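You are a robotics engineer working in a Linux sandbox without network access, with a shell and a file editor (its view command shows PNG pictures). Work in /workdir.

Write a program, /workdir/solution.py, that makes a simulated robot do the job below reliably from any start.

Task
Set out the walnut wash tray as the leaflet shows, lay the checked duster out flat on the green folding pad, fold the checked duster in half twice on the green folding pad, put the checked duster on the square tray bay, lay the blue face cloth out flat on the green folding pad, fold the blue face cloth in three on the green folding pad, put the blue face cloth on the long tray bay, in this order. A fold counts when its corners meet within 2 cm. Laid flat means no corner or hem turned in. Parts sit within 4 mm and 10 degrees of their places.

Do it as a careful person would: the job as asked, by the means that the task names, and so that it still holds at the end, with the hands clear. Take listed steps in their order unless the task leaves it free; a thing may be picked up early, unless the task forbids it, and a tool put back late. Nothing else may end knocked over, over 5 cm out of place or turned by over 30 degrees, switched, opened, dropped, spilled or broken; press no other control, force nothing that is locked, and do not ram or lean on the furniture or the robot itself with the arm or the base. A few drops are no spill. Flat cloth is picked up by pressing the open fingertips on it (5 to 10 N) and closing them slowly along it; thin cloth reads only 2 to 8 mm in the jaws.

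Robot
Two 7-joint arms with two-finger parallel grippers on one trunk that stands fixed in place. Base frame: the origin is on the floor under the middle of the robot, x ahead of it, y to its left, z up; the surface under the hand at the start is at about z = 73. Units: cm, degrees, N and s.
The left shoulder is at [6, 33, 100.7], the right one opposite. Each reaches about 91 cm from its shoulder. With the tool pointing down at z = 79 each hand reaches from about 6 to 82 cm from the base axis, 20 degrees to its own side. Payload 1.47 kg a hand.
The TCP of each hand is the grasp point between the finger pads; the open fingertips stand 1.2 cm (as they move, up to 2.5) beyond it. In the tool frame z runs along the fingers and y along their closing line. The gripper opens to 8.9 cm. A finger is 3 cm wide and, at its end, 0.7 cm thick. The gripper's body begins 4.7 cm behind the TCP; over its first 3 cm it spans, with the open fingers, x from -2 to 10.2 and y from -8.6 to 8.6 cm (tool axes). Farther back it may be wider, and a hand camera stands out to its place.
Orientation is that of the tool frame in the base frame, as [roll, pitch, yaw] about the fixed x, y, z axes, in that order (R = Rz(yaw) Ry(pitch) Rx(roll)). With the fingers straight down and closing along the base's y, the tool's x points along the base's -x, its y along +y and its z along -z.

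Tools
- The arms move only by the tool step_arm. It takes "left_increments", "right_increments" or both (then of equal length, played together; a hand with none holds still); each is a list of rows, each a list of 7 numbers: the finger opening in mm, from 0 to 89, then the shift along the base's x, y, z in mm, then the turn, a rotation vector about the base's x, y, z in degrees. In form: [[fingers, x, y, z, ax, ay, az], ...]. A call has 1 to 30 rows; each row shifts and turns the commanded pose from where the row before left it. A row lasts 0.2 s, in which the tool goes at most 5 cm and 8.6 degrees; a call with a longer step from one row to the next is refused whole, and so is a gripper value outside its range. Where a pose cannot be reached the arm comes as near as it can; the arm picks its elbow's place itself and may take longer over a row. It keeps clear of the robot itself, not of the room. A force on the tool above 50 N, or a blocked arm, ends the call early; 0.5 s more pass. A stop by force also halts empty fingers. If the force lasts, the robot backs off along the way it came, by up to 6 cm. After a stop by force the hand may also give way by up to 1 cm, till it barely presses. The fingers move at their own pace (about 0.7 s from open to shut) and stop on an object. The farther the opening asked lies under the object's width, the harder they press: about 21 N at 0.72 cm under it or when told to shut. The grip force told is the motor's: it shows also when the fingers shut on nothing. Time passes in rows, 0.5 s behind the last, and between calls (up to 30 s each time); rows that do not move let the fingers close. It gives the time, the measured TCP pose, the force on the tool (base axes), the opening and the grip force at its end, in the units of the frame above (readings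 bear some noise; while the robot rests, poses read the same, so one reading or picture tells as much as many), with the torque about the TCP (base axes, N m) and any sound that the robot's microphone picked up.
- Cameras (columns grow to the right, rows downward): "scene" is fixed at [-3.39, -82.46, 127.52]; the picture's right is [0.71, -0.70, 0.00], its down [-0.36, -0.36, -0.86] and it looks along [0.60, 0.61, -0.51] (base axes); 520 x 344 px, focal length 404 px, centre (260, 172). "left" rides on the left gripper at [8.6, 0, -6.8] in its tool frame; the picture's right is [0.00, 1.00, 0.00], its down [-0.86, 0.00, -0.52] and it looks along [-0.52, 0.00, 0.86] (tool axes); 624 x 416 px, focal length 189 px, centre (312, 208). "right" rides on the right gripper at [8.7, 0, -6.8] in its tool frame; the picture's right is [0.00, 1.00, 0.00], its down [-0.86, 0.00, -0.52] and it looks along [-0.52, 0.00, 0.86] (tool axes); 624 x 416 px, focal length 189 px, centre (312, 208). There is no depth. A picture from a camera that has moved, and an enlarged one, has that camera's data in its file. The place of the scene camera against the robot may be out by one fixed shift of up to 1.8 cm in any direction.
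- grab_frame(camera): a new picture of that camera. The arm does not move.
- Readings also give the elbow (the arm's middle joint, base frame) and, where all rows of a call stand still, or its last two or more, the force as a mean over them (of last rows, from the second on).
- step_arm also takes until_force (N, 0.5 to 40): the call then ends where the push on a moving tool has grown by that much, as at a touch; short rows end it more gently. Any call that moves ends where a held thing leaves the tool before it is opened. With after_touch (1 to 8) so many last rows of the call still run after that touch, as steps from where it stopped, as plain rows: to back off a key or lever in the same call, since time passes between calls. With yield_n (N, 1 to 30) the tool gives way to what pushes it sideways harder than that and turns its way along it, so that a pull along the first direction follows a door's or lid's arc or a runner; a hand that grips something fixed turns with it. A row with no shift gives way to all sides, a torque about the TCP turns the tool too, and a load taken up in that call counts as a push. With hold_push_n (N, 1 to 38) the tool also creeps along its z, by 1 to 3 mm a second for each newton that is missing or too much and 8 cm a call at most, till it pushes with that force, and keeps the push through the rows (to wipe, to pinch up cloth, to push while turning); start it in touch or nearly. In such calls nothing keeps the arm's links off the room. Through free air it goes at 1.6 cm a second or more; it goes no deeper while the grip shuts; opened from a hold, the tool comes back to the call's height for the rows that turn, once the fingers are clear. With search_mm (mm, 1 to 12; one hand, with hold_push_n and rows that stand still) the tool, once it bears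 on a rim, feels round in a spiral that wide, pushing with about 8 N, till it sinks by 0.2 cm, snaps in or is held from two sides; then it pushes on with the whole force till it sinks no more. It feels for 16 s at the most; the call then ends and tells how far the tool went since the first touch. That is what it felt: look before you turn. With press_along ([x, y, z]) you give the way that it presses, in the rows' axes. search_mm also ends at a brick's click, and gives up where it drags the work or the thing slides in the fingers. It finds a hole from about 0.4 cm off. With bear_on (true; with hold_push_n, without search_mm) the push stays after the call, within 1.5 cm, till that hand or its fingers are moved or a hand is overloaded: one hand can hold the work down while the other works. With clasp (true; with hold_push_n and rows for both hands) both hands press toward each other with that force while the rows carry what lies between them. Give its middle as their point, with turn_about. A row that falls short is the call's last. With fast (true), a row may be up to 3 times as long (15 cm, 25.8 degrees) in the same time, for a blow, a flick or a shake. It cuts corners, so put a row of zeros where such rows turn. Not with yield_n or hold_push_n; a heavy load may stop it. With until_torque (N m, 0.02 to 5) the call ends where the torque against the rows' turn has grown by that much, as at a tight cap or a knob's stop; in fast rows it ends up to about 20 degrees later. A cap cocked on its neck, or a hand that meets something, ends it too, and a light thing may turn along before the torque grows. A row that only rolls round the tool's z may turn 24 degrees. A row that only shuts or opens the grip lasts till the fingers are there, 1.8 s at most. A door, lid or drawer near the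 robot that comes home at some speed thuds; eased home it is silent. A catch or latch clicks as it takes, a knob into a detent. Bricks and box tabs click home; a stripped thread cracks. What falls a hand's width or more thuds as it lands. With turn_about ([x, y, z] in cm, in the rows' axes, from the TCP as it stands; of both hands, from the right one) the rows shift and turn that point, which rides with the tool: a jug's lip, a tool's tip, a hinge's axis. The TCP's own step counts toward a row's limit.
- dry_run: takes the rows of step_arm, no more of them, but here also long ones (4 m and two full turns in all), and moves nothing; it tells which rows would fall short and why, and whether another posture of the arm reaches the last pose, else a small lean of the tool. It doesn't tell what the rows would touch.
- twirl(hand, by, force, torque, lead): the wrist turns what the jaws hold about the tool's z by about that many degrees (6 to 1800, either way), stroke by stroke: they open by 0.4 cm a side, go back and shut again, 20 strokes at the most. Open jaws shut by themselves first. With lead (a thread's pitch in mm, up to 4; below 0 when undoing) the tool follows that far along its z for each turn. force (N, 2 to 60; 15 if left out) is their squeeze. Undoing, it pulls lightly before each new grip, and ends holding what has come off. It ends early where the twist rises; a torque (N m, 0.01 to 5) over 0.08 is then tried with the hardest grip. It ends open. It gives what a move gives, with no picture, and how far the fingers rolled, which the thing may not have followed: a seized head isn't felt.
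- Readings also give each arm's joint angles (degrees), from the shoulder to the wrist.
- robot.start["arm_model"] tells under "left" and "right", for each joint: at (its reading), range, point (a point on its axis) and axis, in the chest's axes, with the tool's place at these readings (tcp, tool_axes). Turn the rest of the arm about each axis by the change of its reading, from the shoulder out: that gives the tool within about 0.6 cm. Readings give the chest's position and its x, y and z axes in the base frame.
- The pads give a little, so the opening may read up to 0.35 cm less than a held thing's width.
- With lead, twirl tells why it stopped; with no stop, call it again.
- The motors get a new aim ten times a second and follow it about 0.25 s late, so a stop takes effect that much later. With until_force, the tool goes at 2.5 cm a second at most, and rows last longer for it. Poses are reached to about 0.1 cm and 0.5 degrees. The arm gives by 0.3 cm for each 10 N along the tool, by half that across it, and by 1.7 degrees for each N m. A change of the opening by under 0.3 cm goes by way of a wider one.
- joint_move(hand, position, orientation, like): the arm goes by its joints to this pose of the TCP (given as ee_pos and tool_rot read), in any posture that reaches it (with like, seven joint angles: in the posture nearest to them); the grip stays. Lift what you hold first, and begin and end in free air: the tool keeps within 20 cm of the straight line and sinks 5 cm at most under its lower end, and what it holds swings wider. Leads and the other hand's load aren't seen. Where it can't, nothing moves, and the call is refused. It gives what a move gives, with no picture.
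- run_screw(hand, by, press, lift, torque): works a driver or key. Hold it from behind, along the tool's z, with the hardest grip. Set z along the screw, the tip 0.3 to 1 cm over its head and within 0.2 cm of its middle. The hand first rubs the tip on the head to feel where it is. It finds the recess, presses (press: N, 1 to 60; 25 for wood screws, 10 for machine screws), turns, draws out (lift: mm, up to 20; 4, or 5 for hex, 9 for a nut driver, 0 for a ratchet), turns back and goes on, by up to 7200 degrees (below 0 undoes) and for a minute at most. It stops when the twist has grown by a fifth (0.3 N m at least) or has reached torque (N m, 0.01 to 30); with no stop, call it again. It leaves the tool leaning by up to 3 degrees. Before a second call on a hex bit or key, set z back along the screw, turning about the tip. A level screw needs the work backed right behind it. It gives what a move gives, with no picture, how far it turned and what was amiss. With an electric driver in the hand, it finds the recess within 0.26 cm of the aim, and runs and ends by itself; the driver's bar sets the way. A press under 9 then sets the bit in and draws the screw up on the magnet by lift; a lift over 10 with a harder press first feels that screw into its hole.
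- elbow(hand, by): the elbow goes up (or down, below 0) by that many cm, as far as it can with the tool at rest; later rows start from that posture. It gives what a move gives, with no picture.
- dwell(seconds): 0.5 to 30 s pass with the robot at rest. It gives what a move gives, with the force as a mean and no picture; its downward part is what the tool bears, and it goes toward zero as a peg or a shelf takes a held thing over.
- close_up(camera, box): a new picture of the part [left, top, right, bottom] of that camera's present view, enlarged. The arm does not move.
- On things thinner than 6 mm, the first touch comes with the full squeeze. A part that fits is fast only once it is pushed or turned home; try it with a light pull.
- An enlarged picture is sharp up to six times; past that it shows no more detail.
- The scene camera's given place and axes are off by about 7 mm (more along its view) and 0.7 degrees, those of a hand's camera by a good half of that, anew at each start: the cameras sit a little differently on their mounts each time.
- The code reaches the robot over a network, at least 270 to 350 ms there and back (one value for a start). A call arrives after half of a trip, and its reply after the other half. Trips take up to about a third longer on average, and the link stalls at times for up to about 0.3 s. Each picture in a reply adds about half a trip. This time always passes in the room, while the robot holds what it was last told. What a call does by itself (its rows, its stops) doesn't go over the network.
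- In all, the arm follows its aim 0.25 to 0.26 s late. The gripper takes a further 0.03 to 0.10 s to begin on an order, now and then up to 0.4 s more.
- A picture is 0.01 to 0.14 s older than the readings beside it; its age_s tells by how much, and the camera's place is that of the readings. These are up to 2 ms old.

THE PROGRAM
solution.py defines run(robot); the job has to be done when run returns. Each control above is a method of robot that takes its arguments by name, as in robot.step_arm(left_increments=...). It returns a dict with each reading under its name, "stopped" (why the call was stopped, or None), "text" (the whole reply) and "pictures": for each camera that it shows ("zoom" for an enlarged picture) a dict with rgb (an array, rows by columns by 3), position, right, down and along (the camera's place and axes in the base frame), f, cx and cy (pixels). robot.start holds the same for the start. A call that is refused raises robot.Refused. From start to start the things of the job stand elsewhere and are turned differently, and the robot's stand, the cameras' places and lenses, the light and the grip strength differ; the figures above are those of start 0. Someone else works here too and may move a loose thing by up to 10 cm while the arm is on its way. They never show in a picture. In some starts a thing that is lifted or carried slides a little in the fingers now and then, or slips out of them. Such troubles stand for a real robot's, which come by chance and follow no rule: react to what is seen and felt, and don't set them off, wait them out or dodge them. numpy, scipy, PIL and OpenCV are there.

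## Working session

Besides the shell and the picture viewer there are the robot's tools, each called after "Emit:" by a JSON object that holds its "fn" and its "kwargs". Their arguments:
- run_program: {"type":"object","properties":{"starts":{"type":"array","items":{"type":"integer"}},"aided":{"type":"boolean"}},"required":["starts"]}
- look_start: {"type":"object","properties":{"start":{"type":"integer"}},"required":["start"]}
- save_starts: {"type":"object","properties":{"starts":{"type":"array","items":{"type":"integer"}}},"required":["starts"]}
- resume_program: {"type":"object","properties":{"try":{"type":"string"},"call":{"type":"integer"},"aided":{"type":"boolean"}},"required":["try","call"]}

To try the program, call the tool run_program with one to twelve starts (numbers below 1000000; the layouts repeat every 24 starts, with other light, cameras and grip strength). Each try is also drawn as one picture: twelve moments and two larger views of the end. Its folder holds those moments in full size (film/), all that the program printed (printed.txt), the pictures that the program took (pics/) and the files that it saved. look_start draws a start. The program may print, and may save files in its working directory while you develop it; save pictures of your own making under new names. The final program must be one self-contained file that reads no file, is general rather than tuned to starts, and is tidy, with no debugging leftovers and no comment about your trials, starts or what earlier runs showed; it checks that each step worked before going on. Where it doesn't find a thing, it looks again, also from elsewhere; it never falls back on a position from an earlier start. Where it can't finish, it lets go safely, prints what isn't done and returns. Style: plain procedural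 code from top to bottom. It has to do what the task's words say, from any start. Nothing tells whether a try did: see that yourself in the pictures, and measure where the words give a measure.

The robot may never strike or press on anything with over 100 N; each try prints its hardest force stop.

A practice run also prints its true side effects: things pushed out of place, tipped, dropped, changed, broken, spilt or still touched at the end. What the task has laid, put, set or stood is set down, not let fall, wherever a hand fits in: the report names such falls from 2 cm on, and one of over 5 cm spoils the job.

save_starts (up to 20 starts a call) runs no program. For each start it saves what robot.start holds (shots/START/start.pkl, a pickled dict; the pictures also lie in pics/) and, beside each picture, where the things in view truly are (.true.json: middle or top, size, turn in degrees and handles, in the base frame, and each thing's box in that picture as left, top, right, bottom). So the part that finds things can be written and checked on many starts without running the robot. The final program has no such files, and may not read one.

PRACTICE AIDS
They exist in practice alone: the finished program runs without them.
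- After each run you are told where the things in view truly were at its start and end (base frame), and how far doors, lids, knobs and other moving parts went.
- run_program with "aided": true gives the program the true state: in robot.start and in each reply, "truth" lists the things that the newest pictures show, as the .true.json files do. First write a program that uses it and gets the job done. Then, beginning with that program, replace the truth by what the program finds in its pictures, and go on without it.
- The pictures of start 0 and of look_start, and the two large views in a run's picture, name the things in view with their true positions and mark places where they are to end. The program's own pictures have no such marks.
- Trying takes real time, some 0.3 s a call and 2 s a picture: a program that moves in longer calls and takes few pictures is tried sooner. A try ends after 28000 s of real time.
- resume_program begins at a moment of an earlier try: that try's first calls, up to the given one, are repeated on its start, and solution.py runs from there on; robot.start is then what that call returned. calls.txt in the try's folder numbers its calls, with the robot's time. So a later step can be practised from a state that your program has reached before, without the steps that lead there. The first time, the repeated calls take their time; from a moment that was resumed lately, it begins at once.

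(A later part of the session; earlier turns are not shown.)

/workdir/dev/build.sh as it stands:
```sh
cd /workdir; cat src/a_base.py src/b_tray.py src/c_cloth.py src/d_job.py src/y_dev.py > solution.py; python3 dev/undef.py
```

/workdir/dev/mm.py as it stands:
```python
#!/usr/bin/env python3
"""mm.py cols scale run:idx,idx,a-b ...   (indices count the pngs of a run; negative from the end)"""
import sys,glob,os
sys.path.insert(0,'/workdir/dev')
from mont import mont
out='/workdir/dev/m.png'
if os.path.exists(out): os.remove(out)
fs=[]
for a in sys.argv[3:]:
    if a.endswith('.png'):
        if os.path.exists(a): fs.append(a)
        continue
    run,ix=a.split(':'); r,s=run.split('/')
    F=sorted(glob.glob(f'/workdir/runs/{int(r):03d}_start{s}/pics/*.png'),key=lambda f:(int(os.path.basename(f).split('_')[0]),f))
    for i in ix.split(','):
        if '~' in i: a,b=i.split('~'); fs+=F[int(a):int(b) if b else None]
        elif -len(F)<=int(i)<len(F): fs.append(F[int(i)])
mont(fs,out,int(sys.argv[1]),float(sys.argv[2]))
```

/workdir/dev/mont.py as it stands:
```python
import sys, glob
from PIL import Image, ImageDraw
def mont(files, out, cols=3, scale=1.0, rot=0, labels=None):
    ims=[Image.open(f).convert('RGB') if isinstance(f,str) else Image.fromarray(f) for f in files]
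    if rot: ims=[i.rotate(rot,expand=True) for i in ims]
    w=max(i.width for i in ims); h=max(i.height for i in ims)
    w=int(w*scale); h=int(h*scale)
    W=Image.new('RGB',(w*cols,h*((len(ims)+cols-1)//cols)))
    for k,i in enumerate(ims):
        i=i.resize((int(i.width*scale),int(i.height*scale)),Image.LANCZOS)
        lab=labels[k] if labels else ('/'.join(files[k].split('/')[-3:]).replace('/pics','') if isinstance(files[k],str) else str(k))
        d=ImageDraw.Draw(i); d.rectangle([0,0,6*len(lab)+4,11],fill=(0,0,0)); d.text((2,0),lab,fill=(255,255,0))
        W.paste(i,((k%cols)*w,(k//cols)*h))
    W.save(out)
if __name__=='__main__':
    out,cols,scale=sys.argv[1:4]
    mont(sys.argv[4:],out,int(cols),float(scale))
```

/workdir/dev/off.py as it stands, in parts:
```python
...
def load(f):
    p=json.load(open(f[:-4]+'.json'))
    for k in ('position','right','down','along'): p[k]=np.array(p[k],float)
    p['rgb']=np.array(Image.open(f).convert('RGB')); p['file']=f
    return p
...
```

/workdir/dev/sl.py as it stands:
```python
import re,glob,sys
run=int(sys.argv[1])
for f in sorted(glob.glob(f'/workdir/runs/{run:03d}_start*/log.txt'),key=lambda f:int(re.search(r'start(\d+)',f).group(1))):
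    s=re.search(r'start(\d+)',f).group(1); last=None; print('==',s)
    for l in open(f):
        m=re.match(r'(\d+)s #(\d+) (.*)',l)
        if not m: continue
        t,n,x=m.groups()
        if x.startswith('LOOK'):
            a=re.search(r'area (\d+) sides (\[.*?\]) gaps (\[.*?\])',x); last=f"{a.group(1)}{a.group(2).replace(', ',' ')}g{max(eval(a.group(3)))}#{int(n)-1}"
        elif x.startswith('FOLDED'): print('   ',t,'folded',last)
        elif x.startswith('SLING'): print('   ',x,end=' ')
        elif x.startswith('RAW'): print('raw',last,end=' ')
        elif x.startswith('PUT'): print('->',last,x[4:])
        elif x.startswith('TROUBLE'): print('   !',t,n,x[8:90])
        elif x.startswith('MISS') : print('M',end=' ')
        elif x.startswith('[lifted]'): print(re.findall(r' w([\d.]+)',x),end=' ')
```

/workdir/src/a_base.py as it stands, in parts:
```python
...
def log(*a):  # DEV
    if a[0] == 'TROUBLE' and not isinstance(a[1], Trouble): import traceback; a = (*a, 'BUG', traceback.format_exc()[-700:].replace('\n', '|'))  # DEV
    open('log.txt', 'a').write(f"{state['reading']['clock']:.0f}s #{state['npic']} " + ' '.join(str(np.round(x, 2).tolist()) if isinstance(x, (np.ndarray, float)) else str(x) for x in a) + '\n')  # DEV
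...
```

Emit:
{"fn": "run_program", "kwargs": {"starts": [24,3,17,20,6,9,12,13,4,7,10,15]}}

```text
start 24: the program ran to its end; ended at 379 s after 147 calls; force stops 0; side effects: none; picture: runs/030_start24/film.png
truly, at the start (base frame, cm): white soap dish middle [74.2, -0.9, 74.2], turned -75.0 degrees; lilac guest soap middle [70.5, 12.4, 74.2], turned 88.0 degrees; teal tooth mug middle [73.8, -13.5, 77.2], turned -121.0 degrees; green shampoo bottle middle [72.5, -29.0, 76.6], turned -93.0 degrees; orange shower gel bottle middle [74.1, -38.0, 76.6], turned 12.0 degrees; pink lotion bottle middle [71.8, -22.5, 76.6], turned 65.0 degrees; checked duster middle [43.1, 19.0, 74.8]; green folding pad top [50.5, -11.5, 73.3], turned 90.0 degrees; square tray bay top [44.3, -41.2, 73.6], turned 90.0 degrees; blue face cloth middle [63.1, 24.0, 75.3]; long tray bay top [50.5, -56.6, 73.6], turned 90.0 degrees; walnut wash tray middle [50.5, -47.5, 73.9], turned -90.0 degrees
truly, at the end (base frame, cm): white soap dish middle [74.2, -0.9, 74.2], turned -75.0 degrees; lilac guest soap middle [70.5, 12.4, 74.2], turned 88.0 degrees; teal tooth mug middle [75.1, -13.4, 77.2], turned -118.0 degrees; green shampoo bottle middle [72.5, -29.0, 76.6], turned -93.0 degrees; orange shower gel bottle middle [74.1, -38.0, 76.6], turned 12.0 degrees; pink lotion bottle middle [71.8, -22.5, 76.6], turned 65.0 degrees; checked duster middle [43.1, 19.0, 74.8]; green folding pad top [50.5, -11.5, 73.3], turned 90.0 degrees; square tray bay top [44.3, -41.2, 73.6], turned 90.0 degrees; blue face cloth middle [58.2, -10.8, 74.5]; long tray bay top [50.5, -56.6, 73.6], turned 90.0 degrees; walnut wash tray middle [50.5, -47.5, 73.9], turned -90.0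 degrees

start 3: the program ran to its end; ended at 544 s after 204 calls; force stops 1, the hardest at 50 N; side effects: none; picture: runs/030_start3/film.png
truly, at the start (base frame, cm): white soap dish middle [71.1, -2.7, 74.2], turned -87.0 degrees; lilac guest soap middle [70.3, 11.3, 74.2], turned 56.0 degrees; teal tooth mug middle [68.9, -14.0, 77.2], turned -161.0 degrees; green shampoo bottle middle [69.6, -42.3, 76.6], turned -92.0 degrees; orange shower gel bottle middle [70.7, -26.9, 76.6], turned 104.0 degrees; pink lotion bottle middle [75.4, -37.0, 76.6], turned -172.0 degrees; checked duster middle [35.9, 15.7, 75.4]; green folding pad top [45.5, -6.5, 73.3], turned 90.0 degrees; square tray bay top [39.3, -36.2, 73.6], turned 90.0 degrees; blue face cloth middle [58.1, 25.9, 75.0]; long tray bay top [45.5, -51.6, 73.6], turned 90.0 degrees; walnut wash tray middle [45.5, -42.5, 73.9], turned -90.0 degrees
truly, at the end (base frame, cm): white soap dish middle [71.1, -2.7, 74.2], turned -87.0 degrees; lilac guest soap middle [70.3, 11.3, 74.2], turned 56.0 degrees; teal tooth mug middle [68.9, -14.0, 77.2], turned -161.0 degrees; green shampoo bottle middle [69.6, -42.3, 76.6], turned -92.0 degrees; orange shower gel bottle middle [70.7, -26.9, 76.6], turned 104.0 degrees; pink lotion bottle middle [75.4, -37.0, 76.6], turned -172.0 degrees; checked duster middle [35.8, 15.7, 75.3]; green folding pad top [45.5, -6.5, 73.3], turned 90.0 degrees; square tray bay top [39.3, -36.2, 73.6], turned 90.0 degrees; blue face cloth middle [53.5, -20.1, 74.5]; long tray bay top [45.5, -51.6, 73.6], turned 90.0 degrees; walnut wash tray middle [45.5, -42.5, 73.9], turned -90.0 degrees

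start 17: the program ran to its end; ended at 575 s after 221 calls; force stops 0; side effects: none; picture: runs/030_start17/film.png
truly, at the start (base frame, cm): white soap dish middle [69.6, -1.7, 74.2], turned 0.0 degrees; lilac guest soap middle [71.6, 7.9, 74.2], turned -128.0 degrees; teal tooth mug middle [69.8, -14.4, 77.2], turned -2.0 degrees; green shampoo bottle middle [68.1, -32.2, 76.6], turned 118.0 degrees; orange shower gel bottle middle [70.5, -22.8, 76.6], turned -29.0 degrees; pink lotion bottle middle [69.5, -41.0, 76.6], turned 132.0 degrees; checked duster middle [38.2, 17.5, 75.0]; green folding pad top [45.5, -6.5, 73.3], turned 90.0 degrees; square tray bay top [39.3, -36.2, 73.6], turned 90.0 degrees; blue face cloth middle [61.2, 28.8, 74.7]; long tray bay top [45.5, -51.6, 73.6], turned 90.0 degrees; walnut wash tray middle [45.5, -42.5, 73.9], turned -90.0 degrees
truly, at the end (base frame, cm): white soap dish middle [69.6, -1.7, 74.2], turned 0.0 degrees; lilac guest soap middle [71.6, 7.9, 74.2], turned -128.0 degrees; teal tooth mug middle [69.8, -14.4, 77.2], turned -2.0 degrees; green shampoo bottle middle [68.1, -32.2, 76.6], turned 118.0 degrees; orange shower gel bottle middle [70.5, -22.8, 76.6], turned -29.0 degrees; pink lotion bottle middle [69.5, -41.0, 76.6], turned 132.0 degrees; checked duster middle [38.2, 17.5, 75.0]; green folding pad top [45.5, -6.5, 73.3], turned 90.0 degrees; square tray bay top [39.3, -36.2, 73.6], turned 90.0 degrees; blue face cloth middle [44.2, -50.5, 74.6]; long tray bay top [45.5, -51.6, 73.6], turned 90.0 degrees; walnut wash tray middle [45.5, -42.5, 73.9], turned -90.0 degrees

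start 20: the program ran to its end; ended at 441 s after 164 calls; force stops 0; side effects: none; picture: runs/030_start20/film.png
truly, at the start (base frame, cm): white soap dish middle [71.6, -3.2, 74.2], turned -62.0 degrees; lilac guest soap middle [67.7, -26.6, 74.2], turned 172.0 degrees; teal tooth mug middle [67.6, -35.3, 77.2], turned -9.0 degrees; green shampoo bottle middle [75.0, -21.9, 76.6], turned 76.0 degrees; orange shower gel bottle middle [76.7, -36.9, 76.6], turned 15.0 degrees; pink lotion bottle middle [71.8, -15.3, 76.6], turned -51.0 degrees; checked duster middle [35.0, 21.5, 75.1]; green folding pad top [45.5, -6.5, 73.3], turned 90.0 degrees; square tray bay top [39.3, -36.2, 73.6], turned 90.0 degrees; blue face cloth middle [58.4, 18.7, 74.9]; long tray bay top [45.5, -51.6, 73.6], turned 90.0 degrees; walnut wash tray middle [45.5, -42.5, 73.9], turned -90.0 degrees
truly, at the end (base frame, cm): white soap dish middle [71.6, -3.2, 74.2], turned -62.0 degrees; lilac guest soap middle [67.7, -26.6, 74.2], turned 172.0 degrees; teal tooth mug middle [67.6, -35.3, 77.2], turned -9.0 degrees; green shampoo bottle middle [75.0, -21.9, 76.6], turned 76.0 degrees; orange shower gel bottle middle [76.7, -36.9, 76.6], turned 15.0 degrees; pink lotion bottle middle [71.8, -15.3, 76.6], turned -51.0 degrees; checked duster middle [35.0, 21.5, 75.1]; green folding pad top [45.5, -6.5, 73.3], turned 90.0 degrees; square tray bay top [39.3, -36.2, 73.6], turned 90.0 degrees; blue face cloth middle [43.7, -49.9, 74.4]; long tray bay top [45.5, -51.6, 73.6], turned 90.0 degrees; walnut wash tray middle [45.5, -42.5, 73.9], turned -90.0 degrees

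start 6: the program ran to its end; ended at 538 s after 198 calls; force stops 1, the hardest at 52 N; side effects: none; picture: runs/030_start6/film.png
truly, at the start (base frame, cm): white soap dish middle [64.3, -10.0, 74.2], turned 43.0 degrees; lilac guest soap middle [64.3, 14.9, 74.2], turned 59.0 degrees; teal tooth mug middle [70.3, -34.8, 77.2], turned 148.0 degrees; green shampoo bottle middle [59.6, -46.0, 76.6], turned 169.0 degrees; orange shower gel bottle middle [62.0, -34.5, 76.6], turned -148.0 degrees; pink lotion bottle middle [63.5, -25.3, 76.6], turned -48.0 degrees; checked duster middle [28.4, 24.2, 75.0]; green folding pad top [40.5, -6.5, 73.3], turned 90.0 degrees; square tray bay top [34.3, -36.2, 73.6], turned 90.0 degrees; blue face cloth middle [51.2, 27.5, 75.4]; long tray bay top [40.5, -51.6, 73.6], turned 90.0 degrees; walnut wash tray middle [40.5, -42.5, 73.9], turned -90.0 degrees
truly, at the end (base frame, cm): white soap dish middle [64.3, -10.0, 74.2], turned 43.0 degrees; lilac guest soap middle [64.3, 14.9, 74.2], turned 59.0 degrees; teal tooth mug middle [70.3, -34.8, 77.2], turned 148.0 degrees; green shampoo bottle middle [59.6, -46.0, 76.6], turned 169.0 degrees; orange shower gel bottle middle [62.0, -34.5, 76.6], turned -148.0 degrees; pink lotion bottle middle [63.5, -25.3, 76.6], turned -48.0 degrees; checked duster middle [28.4, 24.2, 75.0]; green folding pad top [40.5, -6.5, 73.3], turned 90.0 degrees; square tray bay top [34.3, -36.2, 73.6], turned 90.0 degrees; blue face cloth middle [40.8, -12.8, 74.7]; long tray bay top [40.5, -51.6, 73.6], turned 90.0 degrees; walnut wash tray middle [40.5, -42.5, 73.9], turned -90.0 degrees

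start 9: the program ran to its end; ended at 552 s after 206 calls; force stops 0; side effects: none; picture: runs/030_start9/film.png
truly, at the start (base frame, cm): white soap dish middle [64.0, -3.2, 74.2], turned -88.0 degrees; lilac guest soap middle [65.4, 14.7, 74.2], turned -119.0 degrees; teal tooth mug middle [64.0, -14.0, 77.2], turned -90.0 degrees; green shampoo bottle middle [64.8, -28.9, 76.6], turned 1.0 degrees; orange shower gel bottle middle [60.8, -21.3, 76.6], turned -75.0 degrees; pink lotion bottle middle [65.4, -41.3, 76.6], turned 48.0 degrees; checked duster middle [34.4, 17.6, 74.7]; green folding pad top [40.5, -6.5, 73.3], turned 90.0 degrees; square tray bay top [34.3, -36.2, 73.6], turned 90.0 degrees; blue face cloth middle [53.5, 23.2, 75.2]; long tray bay top [40.5, -51.6, 73.6], turned 90.0 degrees; walnut wash tray middle [40.5, -42.5, 73.9], turned -90.0 degrees; wash tray leaflet middle [82.4, -9.2, 86.3], turned -93.0 degrees
truly, at the end (base frame, cm): white soap dish middle [64.0, -3.2, 74.2], turned -88.0 degrees; lilac guest soap middle [65.4, 14.7, 74.2], turned -119.0 degrees; teal tooth mug middle [64.9, -13.6, 77.2], turned -79.0 degrees; green shampoo bottle middle [64.8, -28.9, 76.6], turned 1.0 degrees; orange shower gel bottle middle [60.8, -21.3, 76.6], turned -75.0 degrees; pink lotion bottle middle [65.4, -41.3, 76.6], turned 48.0 degrees; checked duster middle [34.4, 17.6, 74.7]; green folding pad top [40.5, -6.5, 73.3], turned 90.0 degrees; square tray bay top [34.3, -36.2, 73.6], turned 90.0 degrees; blue face cloth middle [39.3, -50.9, 74.5]; long tray bay top [40.5, -51.6, 73.6], turned 90.0 degrees; walnut wash tray middle [40.5, -42.5, 73.9], turned -90.0 degrees

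start 12: the program ran to its end; ended at 643 s after 249 calls; force stops 0; side effects: none; picture: runs/030_start12/film.png
truly, at the start (base frame, cm): white soap dish middle [76.2, 3.2, 74.2], turned -67.0 degrees; lilac guest soap middle [76.2, 17.0, 74.2], turned 43.0 degrees; teal tooth mug middle [77.1, -10.6, 77.2], turned 40.0 degrees; green shampoo bottle middle [73.1, -41.7, 76.6], turned 14.0 degrees; orange shower gel bottle middle [75.4, -25.6, 76.6], turned -162.0 degrees; pink lotion bottle middle [70.1, -5.6, 76.6], turned 92.0 degrees; checked duster middle [36.3, 26.4, 74.4]; green folding pad top [50.5, -1.5, 73.3], turned 90.0 degrees; square tray bay top [44.3, -31.2, 73.6], turned 90.0 degrees; blue face cloth middle [60.4, 28.7, 75.2]; long tray bay top [50.5, -46.6, 73.6], turned 90.0 degrees; walnut wash tray middle [50.5, -37.5, 73.9], turned -90.0 degrees; wash tray leaflet middle [92.9, -5.0, 86.3], turned -90.0 degrees
truly, at the end (base frame, cm): white soap dish middle [76.2, 3.2, 74.2], turned -67.0 degrees; lilac guest soap middle [76.2, 17.0, 74.2], turned 43.0 degrees; teal tooth mug middle [77.1, -10.6, 77.2], turned 40.0 degrees; green shampoo bottle middle [73.1, -41.7, 76.6], turned 14.0 degrees; orange shower gel bottle middle [75.4, -25.6, 76.6], turned -162.0 degrees; pink lotion bottle middle [70.1, -5.6, 76.6], turned 92.0 degrees; checked duster middle [36.3, 26.4, 74.4]; green folding pad top [50.5, -1.5, 73.3], turned 90.0 degrees; square tray bay top [44.3, -31.2, 73.6], turned 90.0 degrees; blue face cloth middle [49.0, -47.6, 74.7]; long tray bay top [50.5, -46.6, 73.6], turned 90.0 degrees; walnut wash tray middle [50.5, -37.5, 73.9], turned -90.0 degrees

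start 13: the program ran to its end; ended at 443 s after 165 calls; force stops 0; side effects: none; picture: runs/030_start13/film.png
truly, at the start (base frame, cm): white soap dish middle [76.6, 3.3, 74.2], turned -87.0 degrees; lilac guest soap middle [81.2, 22.6, 74.2], turned 16.0 degrees; teal tooth mug middle [73.5, -8.8, 77.2], turned -159.0 degrees; green shampoo bottle middle [70.9, -20.0, 76.6], turned 19.0 degrees; orange shower gel bottle middle [72.8, -41.6, 76.6], turned -152.0 degrees; pink lotion bottle middle [75.5, -27.1, 76.6], turned -10.0 degrees; checked duster middle [36.3, 26.9, 74.6]; green folding pad top [50.5, -1.5, 73.3], turned 90.0 degrees; square tray bay top [44.3, -31.2, 73.6], turned 90.0 degrees; blue face cloth middle [63.4, 23.8, 74.9]; long tray bay top [50.5, -46.6, 73.6], turned 90.0 degrees; walnut wash tray middle [50.5, -37.5, 73.9], turned -90.0 degrees
truly, at the end (base frame, cm): white soap dish middle [76.6, 3.3, 74.2], turned -87.0 degrees; lilac guest soap middle [81.2, 22.6, 74.2], turned 16.0 degrees; teal tooth mug middle [73.5, -8.8, 77.2], turned -159.0 degrees; green shampoo bottle middle [70.9, -20.0, 76.6], turned 19.0 degrees; orange shower gel bottle middle [72.8, -41.6, 76.6], turned -152.0 degrees; pink lotion bottle middle [75.5, -27.1, 76.6], turned -10.0 degrees; checked duster middle [36.3, 26.9, 74.6]; green folding pad top [50.5, -1.5, 73.3], turned 90.0 degrees; square tray bay top [44.3, -31.2, 73.6], turned 90.0 degrees; blue face cloth middle [50.1, -47.9, 74.7]; long tray bay top [50.5, -46.6, 73.6], turned 90.0 degrees; walnut wash tray middle [50.5, -37.5, 73.9], turned -90.0 degrees

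start 4: the program ran to its end; ended at 350 s after 137 calls; force stops 2, the hardest at 68 N; side effects: none; picture: runs/030_start4/film.png
truly, at the start (base frame, cm): white soap dish middle [68.6, 9.7, 74.2], turned 95.0 degrees; lilac guest soap middle [70.3, -6.7, 74.2], turned 148.0 degrees; teal tooth mug middle [71.3, -29.8, 77.2], turned 175.0 degrees; green shampoo bottle middle [67.8, -20.2, 76.6], turned -129.0 degrees; orange shower gel bottle middle [67.0, -39.1, 76.6], turned -18.0 degrees; pink lotion bottle middle [73.1, 1.2, 76.6], turned 86.0 degrees; checked duster middle [40.0, 30.1, 75.2]; green folding pad top [45.5, -1.5, 73.3], turned 90.0 degrees; square tray bay top [39.3, -31.2, 73.6], turned 90.0 degrees; blue face cloth middle [65.7, 31.2, 74.9]; long tray bay top [45.5, -46.6, 73.6], turned 90.0 degrees; walnut wash tray middle [45.5, -37.5, 73.9], turned -90.0 degrees
truly, at the end (base frame, cm): white soap dish middle [68.6, 9.7, 74.2], turned 95.0 degrees; lilac guest soap middle [70.3, -6.7, 74.2], turned 148.0 degrees; teal tooth mug middle [71.3, -29.8, 77.2], turned 175.0 degrees; green shampoo bottle middle [67.8, -20.2, 76.6], turned -129.0 degrees; orange shower gel bottle middle [67.0, -39.1, 76.6], turned -18.0 degrees; pink lotion bottle middle [73.1, 1.2, 76.6], turned 86.0 degrees; checked duster middle [40.0, 30.1, 75.2]; green folding pad top [45.5, -1.5, 73.3], turned 90.0 degrees; square tray bay top [39.3, -31.2, 73.6], turned 90.0 degrees; blue face cloth middle [40.9, -4.9, 74.1]; long tray bay top [45.5, -46.6, 73.6], turned 90.0 degrees; walnut wash tray middle [45.5, -37.5, 73.9], turned -90.0 degrees; wash tray leaflet middle [87.9, -6.8, 86.3], turned -89.0 degrees

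start 7: the program ran to its end; ended at 459 s after 181 calls; force stops 0; side effects: none; picture: runs/030_start7/film.png
truly, at the start (base frame, cm): white soap dish middle [70.5, 9.1, 74.2], turned 20.0 degrees; lilac guest soap middle [72.4, 22.7, 74.2], turned -38.0 degrees; teal tooth mug middle [72.5, -7.2, 77.2], turned -80.0 degrees; green shampoo bottle middle [67.2, -22.6, 76.6], turned -173.0 degrees; orange shower gel bottle middle [70.0, -39.1, 76.6], turned -28.0 degrees; pink lotion bottle middle [66.6, -16.7, 76.6], turned 102.0 degrees; checked duster middle [37.4, 34.1, 74.8]; green folding pad top [45.5, 3.5, 73.3], turned 90.0 degrees; square tray bay top [39.3, -26.2, 73.6], turned 90.0 degrees; blue face cloth middle [57.0, 33.1, 75.1]; long tray bay top [45.5, -41.6, 73.6], turned 90.0 degrees; walnut wash tray middle [45.5, -32.5, 73.9], turned -90.0 degrees
truly, at the end (base frame, cm): white soap dish middle [70.5, 9.1, 74.2], turned 20.0 degrees; lilac guest soap middle [72.4, 22.7, 74.2], turned -38.0 degrees; teal tooth mug middle [72.5, -7.2, 77.2], turned -80.0 degrees; green shampoo bottle middle [67.2, -22.6, 76.6], turned -173.0 degrees; orange shower gel bottle middle [70.0, -39.1, 76.6], turned -28.0 degrees; pink lotion bottle middle [66.6, -16.7, 76.6], turned 102.0 degrees; checked duster middle [37.4, 34.1, 74.8]; green folding pad top [45.5, 3.5, 73.3], turned 90.0 degrees; square tray bay top [39.2, -26.2, 73.6], turned 90.0 degrees; blue face cloth middle [44.2, -41.1, 74.4]; long tray bay top [45.5, -41.6, 73.6], turned 90.0 degrees; walnut wash tray middle [45.5, -32.5, 73.9], turned -90.0 degrees

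start 10: the program ran to its end; ended at 553 s after 208 calls; force stops 0; side effects: none; picture: runs/030_start10/film.png
truly, at the start (base frame, cm): white soap dish middle [69.2, 15.5, 74.2], turned -91.0 degrees; lilac guest soap middle [68.0, 28.4, 74.2], turned -153.0 degrees; teal tooth mug middle [68.7, 5.6, 77.2], turned -169.0 degrees; green shampoo bottle middle [65.4, -18.7, 76.6], turned -118.0 degrees; orange shower gel bottle middle [67.2, -8.0, 76.6], turned 25.0 degrees; pink lotion bottle middle [71.5, -22.2, 76.6], turned 118.0 degrees; checked duster middle [33.9, 35.1, 75.4]; green folding pad top [45.5, 8.5, 73.3], turned 90.0 degrees; square tray bay top [39.3, -21.2, 73.6], turned 90.0 degrees; blue face cloth middle [57.3, 44.7, 75.0]; long tray bay top [45.5, -36.6, 73.6], turned 90.0 degrees; walnut wash tray middle [45.5, -27.5, 73.9], turned -90.0 degrees; wash tray leaflet middle [85.9, 3.7, 86.3], turned -88.0 degrees
truly, at the end (base frame, cm): white soap dish middle [69.2, 15.5, 74.2], turned -91.0 degrees; lilac guest soap middle [68.0, 28.4, 74.2], turned -153.0 degrees; teal tooth mug middle [69.8, 5.6, 77.2], turned -168.0 degrees; green shampoo bottle middle [65.4, -18.7, 76.6], turned -118.0 degrees; orange shower gel bottle middle [67.2, -8.0, 76.6], turned 25.0 degrees; pink lotion bottle middle [71.5, -22.2, 76.6], turned 118.0 degrees; checked duster middle [33.8, 35.1, 75.3]; green folding pad top [45.5, 8.5, 73.3], turned 90.0 degrees; square tray bay top [39.3, -21.2, 73.6], turned 90.0 degrees; blue face cloth middle [45.0, -35.9, 74.4]; long tray bay top [45.5, -36.6, 73.6], turned 90.0 degrees; walnut wash tray middle [45.5, -27.5, 73.9], turned -90.0 degrees

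start 15: the program ran to its end; ended at 473 s after 177 calls; force stops 0; side effects: none; picture: runs/030_start15/film.png
truly, at the start (base frame, cm): white soap dish middle [74.0, 14.0, 74.2], turned -99.0 degrees; lilac guest soap middle [74.9, 30.2, 74.2], turned -43.0 degrees; teal tooth mug middle [72.7, 2.6, 77.2], turned -93.0 degrees; green shampoo bottle middle [70.3, -13.8, 76.6], turned -130.0 degrees; orange shower gel bottle middle [69.8, -5.9, 76.6], turned -35.0 degrees; pink lotion bottle middle [77.5, -11.1, 76.6], turned 18.0 degrees; checked duster middle [34.3, 34.3, 72.8]; green folding pad top [50.5, 8.5, 73.3], turned 90.0 degrees; square tray bay top [44.3, -21.2, 73.6], turned 90.0 degrees; blue face cloth middle [59.0, 43.8, 75.1]; long tray bay top [50.5, -36.6, 73.6], turned 90.0 degrees; walnut wash tray middle [50.5, -27.5, 73.9], turned -90.0 degrees
truly, at the end (base frame, cm): white soap dish middle [74.0, 14.0, 74.2], turned -99.0 degrees; lilac guest soap middle [74.9, 30.2, 74.2], turned -43.0 degrees; teal tooth mug middle [75.0, 1.7, 77.2], turned -93.0 degrees; green shampoo bottle middle [70.3, -13.8, 76.6], turned -130.0 degrees; orange shower gel bottle middle [69.8, -5.9, 76.6], turned -35.0 degrees; pink lotion bottle middle [77.5, -11.1, 76.6], turned 18.0 degrees; checked duster middle [34.3, 34.3, 72.8]; green folding pad top [50.5, 8.5, 73.3], turned 90.0 degrees; square tray bay top [44.2, -21.2, 73.6], turned 90.0 degrees; blue face cloth middle [50.1, -36.5, 74.2]; long tray bay top [50.5, -36.6, 73.6], turned 90.0 degrees; walnut wash tray middle [50.5, -27.5, 73.9], turned -90.0 degrees
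```

```bash
cd /workdir; sh dev/build.sh; python3 dev/sl.py 30; python3 - <<'E'
import pickle,glob
for f in sorted(glob.glob('/workdir/runs/030_start*/log.pkl')):
    R=[r for r in pickle.load(open(f,'rb')) if 'left_ee_pos' in r]
    for i,r in enumerate(R):
        if r.get('stopped') and 'passed its limit' in r['stopped']:
            print(f[14:26],r['clock'],r['stopped'][:32],[ (q['left_ee_pos'],q['left_width'],q['right_ee_pos'],q['right_width']) for q in R[i-1:i+1]])
E
```

```text
undefined set()
unused ['peek'] dups []
== 3
    337 folded 204[25.6 8.0 24.4 8.4]g0.3#29
    SLING pad (9, 2.4) ['0.66', '0.57'] -> 207[8.7 24.5 8.3 24.4]g1.0#34 -0.34
    SLING pad (16, 1.9) ['0.5', '0.52'] -> 203[9.3 24.9 7.9 23.5]g1.5#39 0.17
    SLING pad (3.5, 2.4) ['0.64', '0.48'] -> 166[20.8 17.9 12.1 5.7]g3.2#45 4.74
    SLING bay (9, 2.4)    ! 528 49 the left hand did not get there ^^^^^^^^^^^^^^^^^^^^^^^^^^^^^^^^^^^^^|  File "solu
== 4
    240 folded 228[25.2 8.8 24.6 9.6]g0.5#25
    SLING pad (16, 1.9) ['0.57', '0.63'] -> 201[10.4 23.7 8.1 21.7]g1.6#30 1.25
    SLING bay (3.5, 2.4)    ! 328 34 the left hand did not get there ack), 'step': 1.2}, {**pose(0, 14 + sag, slack), '
== 6
    327 folded 215[26.0 8.3 26.5 8.2]g1.2#29
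    SLING pad (9, 2.4) ['0.51', '0.3'] -> 234[9.3 26.5 9.0 25.0]g0.9#34 0.1
    SLING pad (16, 1.9) ['0.44', '1.04'] -> 234[10.1 25.0 8.9 25.3]g1.7#39 0.85
    SLING pad (3.5, 2.4) ['0.49', '0.41'] -> 190[13.2 17.4 14.2 13.0]g3.0#44 8.37
    SLING bay (9, 2.4)    ! 524 48 stopped in row 7 (left hand): the force on the tool passed its limit at 52 N (the 
== 7
    215 folded 226[25.7 8.6 26.1 8.8]g0.3#24
    SLING pad (3.5, 2.4) ['0.72', '0.8'] -> 204[8.9 25.2 8.3 22.6]g1.2#29 -0.04
    SLING pad (9, 2.4) ['0.64', '0.79'] -> 200[8.6 25.1 8.4 22.9]g1.1#34 -0.21
    SLING pad (16, 1.9) ['0.48', '1.22'] -> 216[10.4 25.9 8.3 22.2]g2.7#39 1.41
    SLING bay (3.5, 2.4) ['0.39', '0.53'] -> 204[24.8 7.3 23.7 9.7]g1.9#46 0.57 0.55 [-1.58, -8.3]
== 9
    313 folded 231[25.4 9.1 24.6 9.4]g0.5#27
    SLING pad (16, 1.9) ['0.63', '0.46'] -> 217[10.1 23.4 8.2 24.4]g0.8#32 0.94
    SLING pad (3.5, 2.4) ['0.66', '0.53'] -> 225[10.1 23.5 8.7 24.5]g0.4#37 0.86
    SLING pad (9, 2.4) ['1.2', '1.12'] -> 205[10.0 23.8 9.0 21.1]g1.9#42 1.46
    SLING bay (16, 1.9) ['0.57', '0.8'] -> 183[24.4 9.9 19.2 8.7]g2.5#49 3.38 0.27 [-0.87, -8.39]
== 10
    306 folded 205[26.0 8.3 26.1 7.5]g0.4#27
    SLING pad (9, 2.4) ['0.68', '1.15'] -> 218[9.4 25.9 8.0 24.2]g1.3#32 0.22
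    SLING pad (16, 1.9) ['0.67', '1.0'] -> 209[10.0 24.8 7.9 22.2]g2.1#37 0.84
    SLING pad (3.5, 2.4) ['0.63', '0.83'] -> 203[23.9 7.9 24.5 8.8]g1.0#42 -0.34
    SLING bay (9, 2.4) ['0.5', '0.63'] -> 203[23.4 7.4 23.1 9.9]g1.3#49 0.68 1.35 [-0.27, -8.32]
== 12
    455 folded 237[9.4 25.4 9.7 24.5]g0.6#44
    SLING pad (3.5, 2.4) ['0.64', '0.6'] -> 225[9.6 21.9 9.8 24.3]g0.4#49 0.67
    SLING pad (9, 2.4) ['0.6', '0.61'] -> 226[22.1 9.4 23.8 11.0]g1.3#54 1.77
    SLING bay (16, 1.9) ['0.71', '0.46'] -> 206[22.5 10.1 20.8 9.8]g2.5#61 1.78 1.07 [-0.96, -10.35]
== 13
    310 folded 231[25.1 9.0 25.2 9.4]g0.2#27
    SLING pad (9, 2.4) ['0.48', '1.12'] -> 236[10.3 24.1 9.2 25.4]g1.6#32 1.15
    SLING bay (16, 1.9) ['0.41', '0.91'] -> 236[22.8 12.9 23.6 8.5]g3.5#39 3.71 2.6 [-0.53, -10.94]
== 15
    220 folded 214[7.9 26.0 8.4 26.4]g0.5#24
    SLING pad (16, 1.9) ['0.67', '0.92'] -> 210[7.8 25.2 9.2 24.7]g1.1#29 -0.01
    SLING pad (3.5, 2.4) ['0.57', '0.85'] -> 207[7.7 25.5 8.8 24.7]g0.9#34 -0.36
    SLING pad (9, 2.4) ['0.56', '0.61'] -> 224[10.0 26.7 7.9 25.0]g2.4#39 1.05
    SLING bay (16, 1.9) ['0.49', '1.18'] -> 216[25.1 8.2 24.6 9.6]g1.3#46 0.41 -0.31 [-0.34, -8.77]
== 17
    341 folded 222[8.3 25.6 9.3 25.0]g0.7#33
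    SLING pad (16, 1.9) ['0.49', '0.4'] -> 206[8.2 24.8 8.7 24.3]g0.7#38 -0.47
    SLING pad (3.5, 2.4) ['0.38', '0.61'] -> 217[8.6 24.6 8.7 25.9]g0.9#43 -0.4
    SLING pad (9, 2.4) ['0.4', '0.49'] -> 230[23.2 9.7 25.4 9.5]g0.8#48 0.55
    SLING bay (16, 1.9) ['0.38', '0.48'] -> 204[9.0 21.8 9.1 22.9]g0.4#55 0.83 0.51 [-1.04, -7.73]
== 20
M     308 folded 223[25.2 8.7 24.7 9.2]g0.6#27
    SLING pad (3.5, 2.4) ['0.55', '0.53'] -> 215[23.0 7.9 24.6 10.3]g1.1#32 1.13
    SLING bay (9, 2.4) ['0.55', '1.14'] -> 223[23.5 8.0 23.8 11.0]g1.2#39 1.77 1.37 [-1.59, -7.65]
== 24
    280 folded 203[7.7 25.8 8.0 26.0]g0.4#26
    SLING pad (16, 1.9) ['0.77', '0.84'] -> 217[26.0 8.4 23.7 9.6]g1.6#31 0.38
    SLING pad (3.5, 2.4)    ! 352 33 the left hand did not get there ack), 'step': 1.2}, {**pose(0, 14 + sag, slack), '
030_start3/l 531.6 stopped in row 3 (right hand): t [([49.21, -16.09, 77.63], 3.58, [58.17, -22.71, 76.05], 3.63), ([49.43, -16.42, 81.38], 3.48, [58.27, -23.27, 80.42], 3.45)]
030_start4/l 348.9 stopped in row 4 (right hand): t [([37.47, -3.7, 90.17], 3.5, [46.73, -4.7, 89.95], 3.51), ([36.2, -0.76, 92.45], 8.89, [46.17, -1.64, 91.49], 3.51)]
030_start4/l 350.3 stopped in row 3 (left hand): th [([36.2, -0.76, 92.45], 8.89, [46.17, -1.64, 91.49], 3.51), ([34.45, -4.49, 94.08], 8.89, [44.42, -6.02, 93.79], 8.89)]
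030_start6/l 523.8 stopped in row 7 (left hand): th [([36.35, -11.14, 92.79], 6.78, [45.27, -35.57, 87.28], 8.86), ([37.2, -9.12, 91.98], 7.01, [46.08, -16.82, 90.58], 6.82)]
```

```bash
cd /workdir && python3 dev/mm.py 4 0.72 30/7:29,30 30/12:49,50 30/20:32,33 30/17:43,44 30/3:34,35 30/6:34,35 30/10:32,33 30/13:32,33 30/4:30,31 30/9:32,33 30/15:29,30 30/24:31,32; for s in 24 4; do grep -A3 "SLING" runs/030_start$s/log.txt | cut -c1-200 | tail -4;  grep "early\|short l" runs/030_start$s/log.txt | tail -3| cut -c1-250; done
```

```text
334s #33 SLING pad (3.5, 2.4)
348s #33 [pinched] rt=830 L[41.91, -16.7, 75.99] w1.04 R[57.89, -14.69, 75.95] w0.68
352s #33 early row 10 (row 10: the arm would meet the other arm; short by 1.8 cm and 0.0 degrees)
352s #33 short left [42.86, -16.48, 93.9, 96.79, 15.65, 1.86, 0.0] [43.14, -16.41, 91.74] [96.79, 15.78, 1.98] [62.5, 26.1, -6.1, 93.1, -14.2, 54.8, -18.3]
358s #33 early row 1 (row 1: the arm would meet the other arm; short by 3.0 cm and 6.0 degrees)
360s #33 early row 1 (row 1: the arm would meet the other arm; short by 1.5 cm and 5.0 degrees)
361s #33 early row 2 (row 2: the arm would meet the other arm; short by 1.7 cm and 7.0 degrees)
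308s #34 SLING bay (3.5, 2.4)
308s #34 short of the bay 0.0 [7.06, -47.99] 0.0 0.0
308s #34 short of the bay 0.0 [7.06, -47.99] 0.0 0.0
324s #34 [pinched] rt=789 L[38.88, -8.58, 76.0] w0.53 R[52.17, -3.55, 76.03] w0.63
337s #34 early row 1 (row 1: the arm would meet the other arm; short by 0.8 cm and 2.0 degrees)
338s #34 early row 1 (row 1: the arm would meet the other arm; short by 2.3 cm and 8.0 degrees)
340s #34 early row 3 (row 3: the arm would meet the other arm; short by 1.8 cm and 8.0 degrees)
```

View /workdir/dev/m.png

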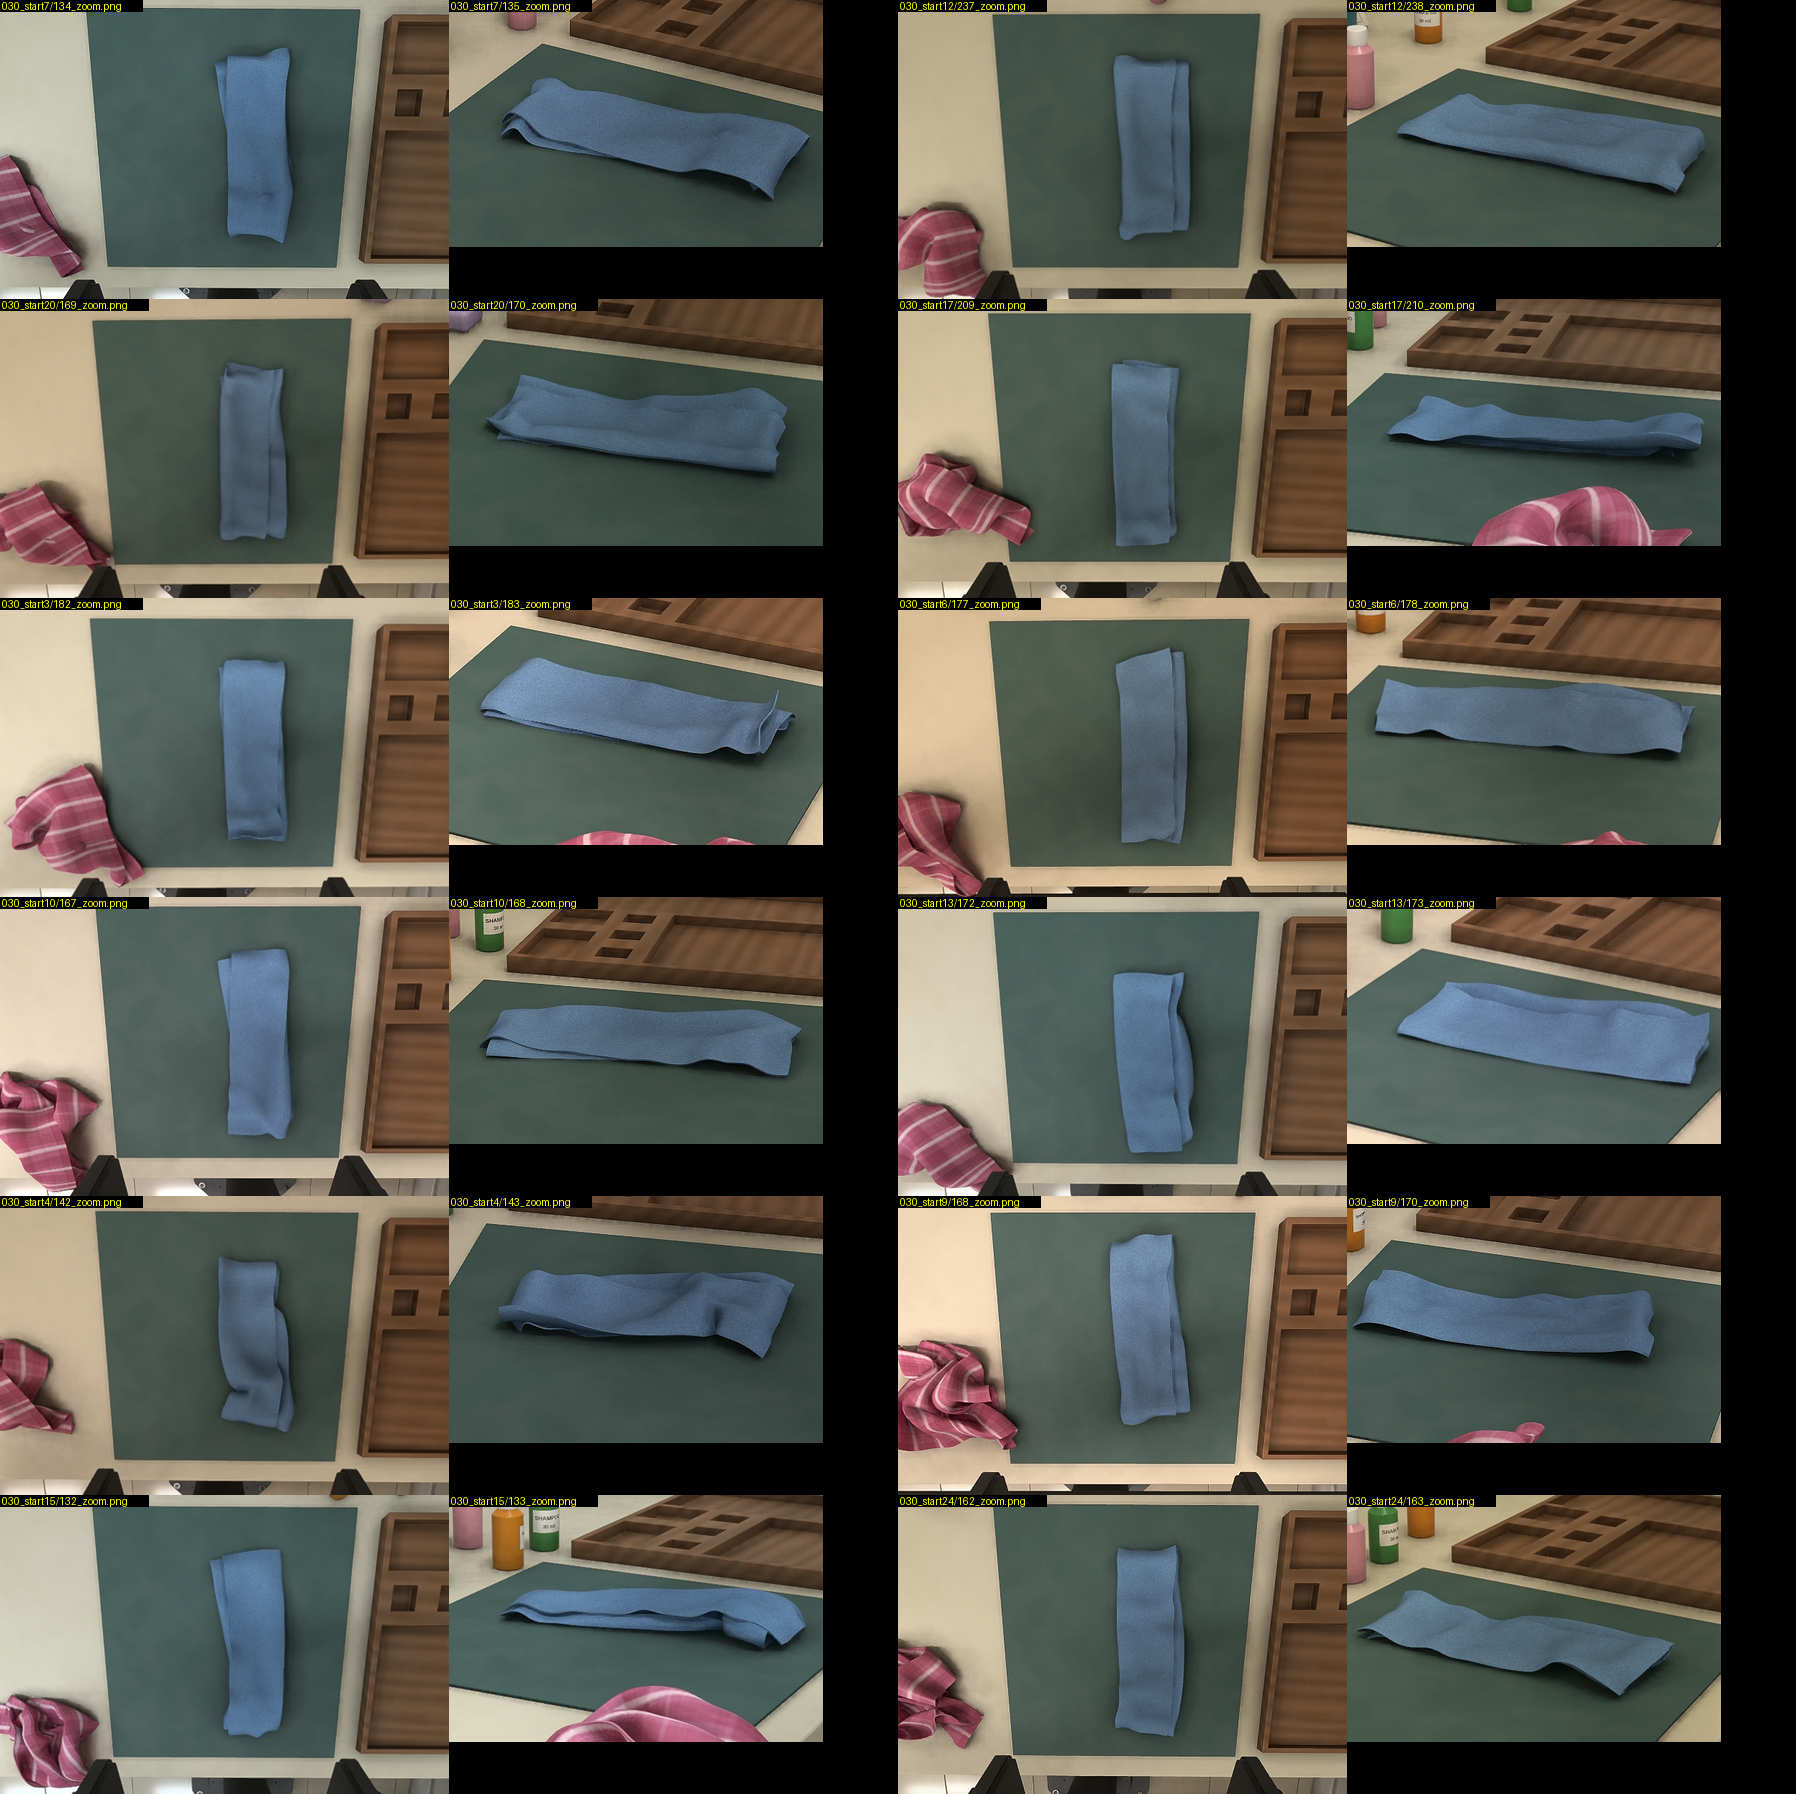

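```bash
cd /workdir && cat dev/zf.py | head -40; python3 dev/mm.py 4 0.72 30/12:44,45 30/13:27,28 30/9:27,28 30/4:25,26 30/20:27,28 30/7:24,25 30/3:29,30 30/10:27,28 30/24:26,27 30/15:24,25; grep -h "far hem" runs/030_start{12,13,9,4,20,7,3,10,24,15}/log.txt
```

```text
import re,glob,pickle,sys,numpy as np
from scipy.spatial.transform import Rotation as R
for f in sorted(glob.glob(sys.argv[1])):
    try: P=pickle.load(open(f+'/log.pkl','rb'))
    except Exception: continue
    L=open(f+'/log.txt').read().split('\n')
    for i,l in enumerate(L):
        if 'far hem' not in l: continue
        pl=[x for x in L[:i] if '[pinched]' in x][-1]; t=float(pl.split('s')[0]); miss='MISS' in ''.join(L[max(0,i-4):i])
        lk=[x for x in L[:i] if 'LOOK' in x][-1]; nx=[x for x in L[i:] if 'LOOK' in x]
        if not nx: continue
        M=[r for r in P if 'left_ee_pos' in r and 'clock' in r]
        k=min(range(len(M)),key=lambda k:abs(M[k]['clock']-t)); a,b=M[k-1],M[k]
        o=[]
        for h in('left','right'):
            v=[]
            for r in(a,b):
                A=R.from_euler('xyz',r[h+'_tool_rot'],degrees=True).as_matrix(); v.append(np.degrees(A[2,1]))
            T=np.array(b[h+'_wrist_torque'])@A; F=np.array(b[h+'_wrist_force'])@A
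            o.append(f"{h[0]} yaw{np.degrees(np.arctan2(A[1,0],A[0,0])):4.0f} r{v[0]:+.1f}{v[1]:+.1f} z{a[h+'_ee_pos'][2]-b[h+'_ee_pos'][2]:.2f} F{F[2]:+.0f},{F[1]:+.1f} w{b[h+'_width']:.2f}")
        s=sorted(eval(re.search(r'sides (\[.*?\])',nx[0]).group(1)))[:2]
        print(f[5:].replace('_start','/').ljust(7),re.search(r'area (\d+)',lk).group(1),'M' if miss else ' ','dt%.1f'%(b['clock']-a['clock']),*o,l.split('hem')[1],s)
438s #44 far hem [14.2, 13.8]
292s #27 far hem [14.0, 14.0]
290s #27 far hem [14.1, 14.0]
220s #25 far hem [14.5, 14.0]
290s #27 far hem [13.7, 13.9]
198s #24 far hem [13.3, 13.2]
320s #29 far hem [14.0, 14.3]
290s #27 far hem [13.0, 13.1]
263s #26 far hem [13.3, 12.9]
202s #24 far hem [13.3, 13.2]
```

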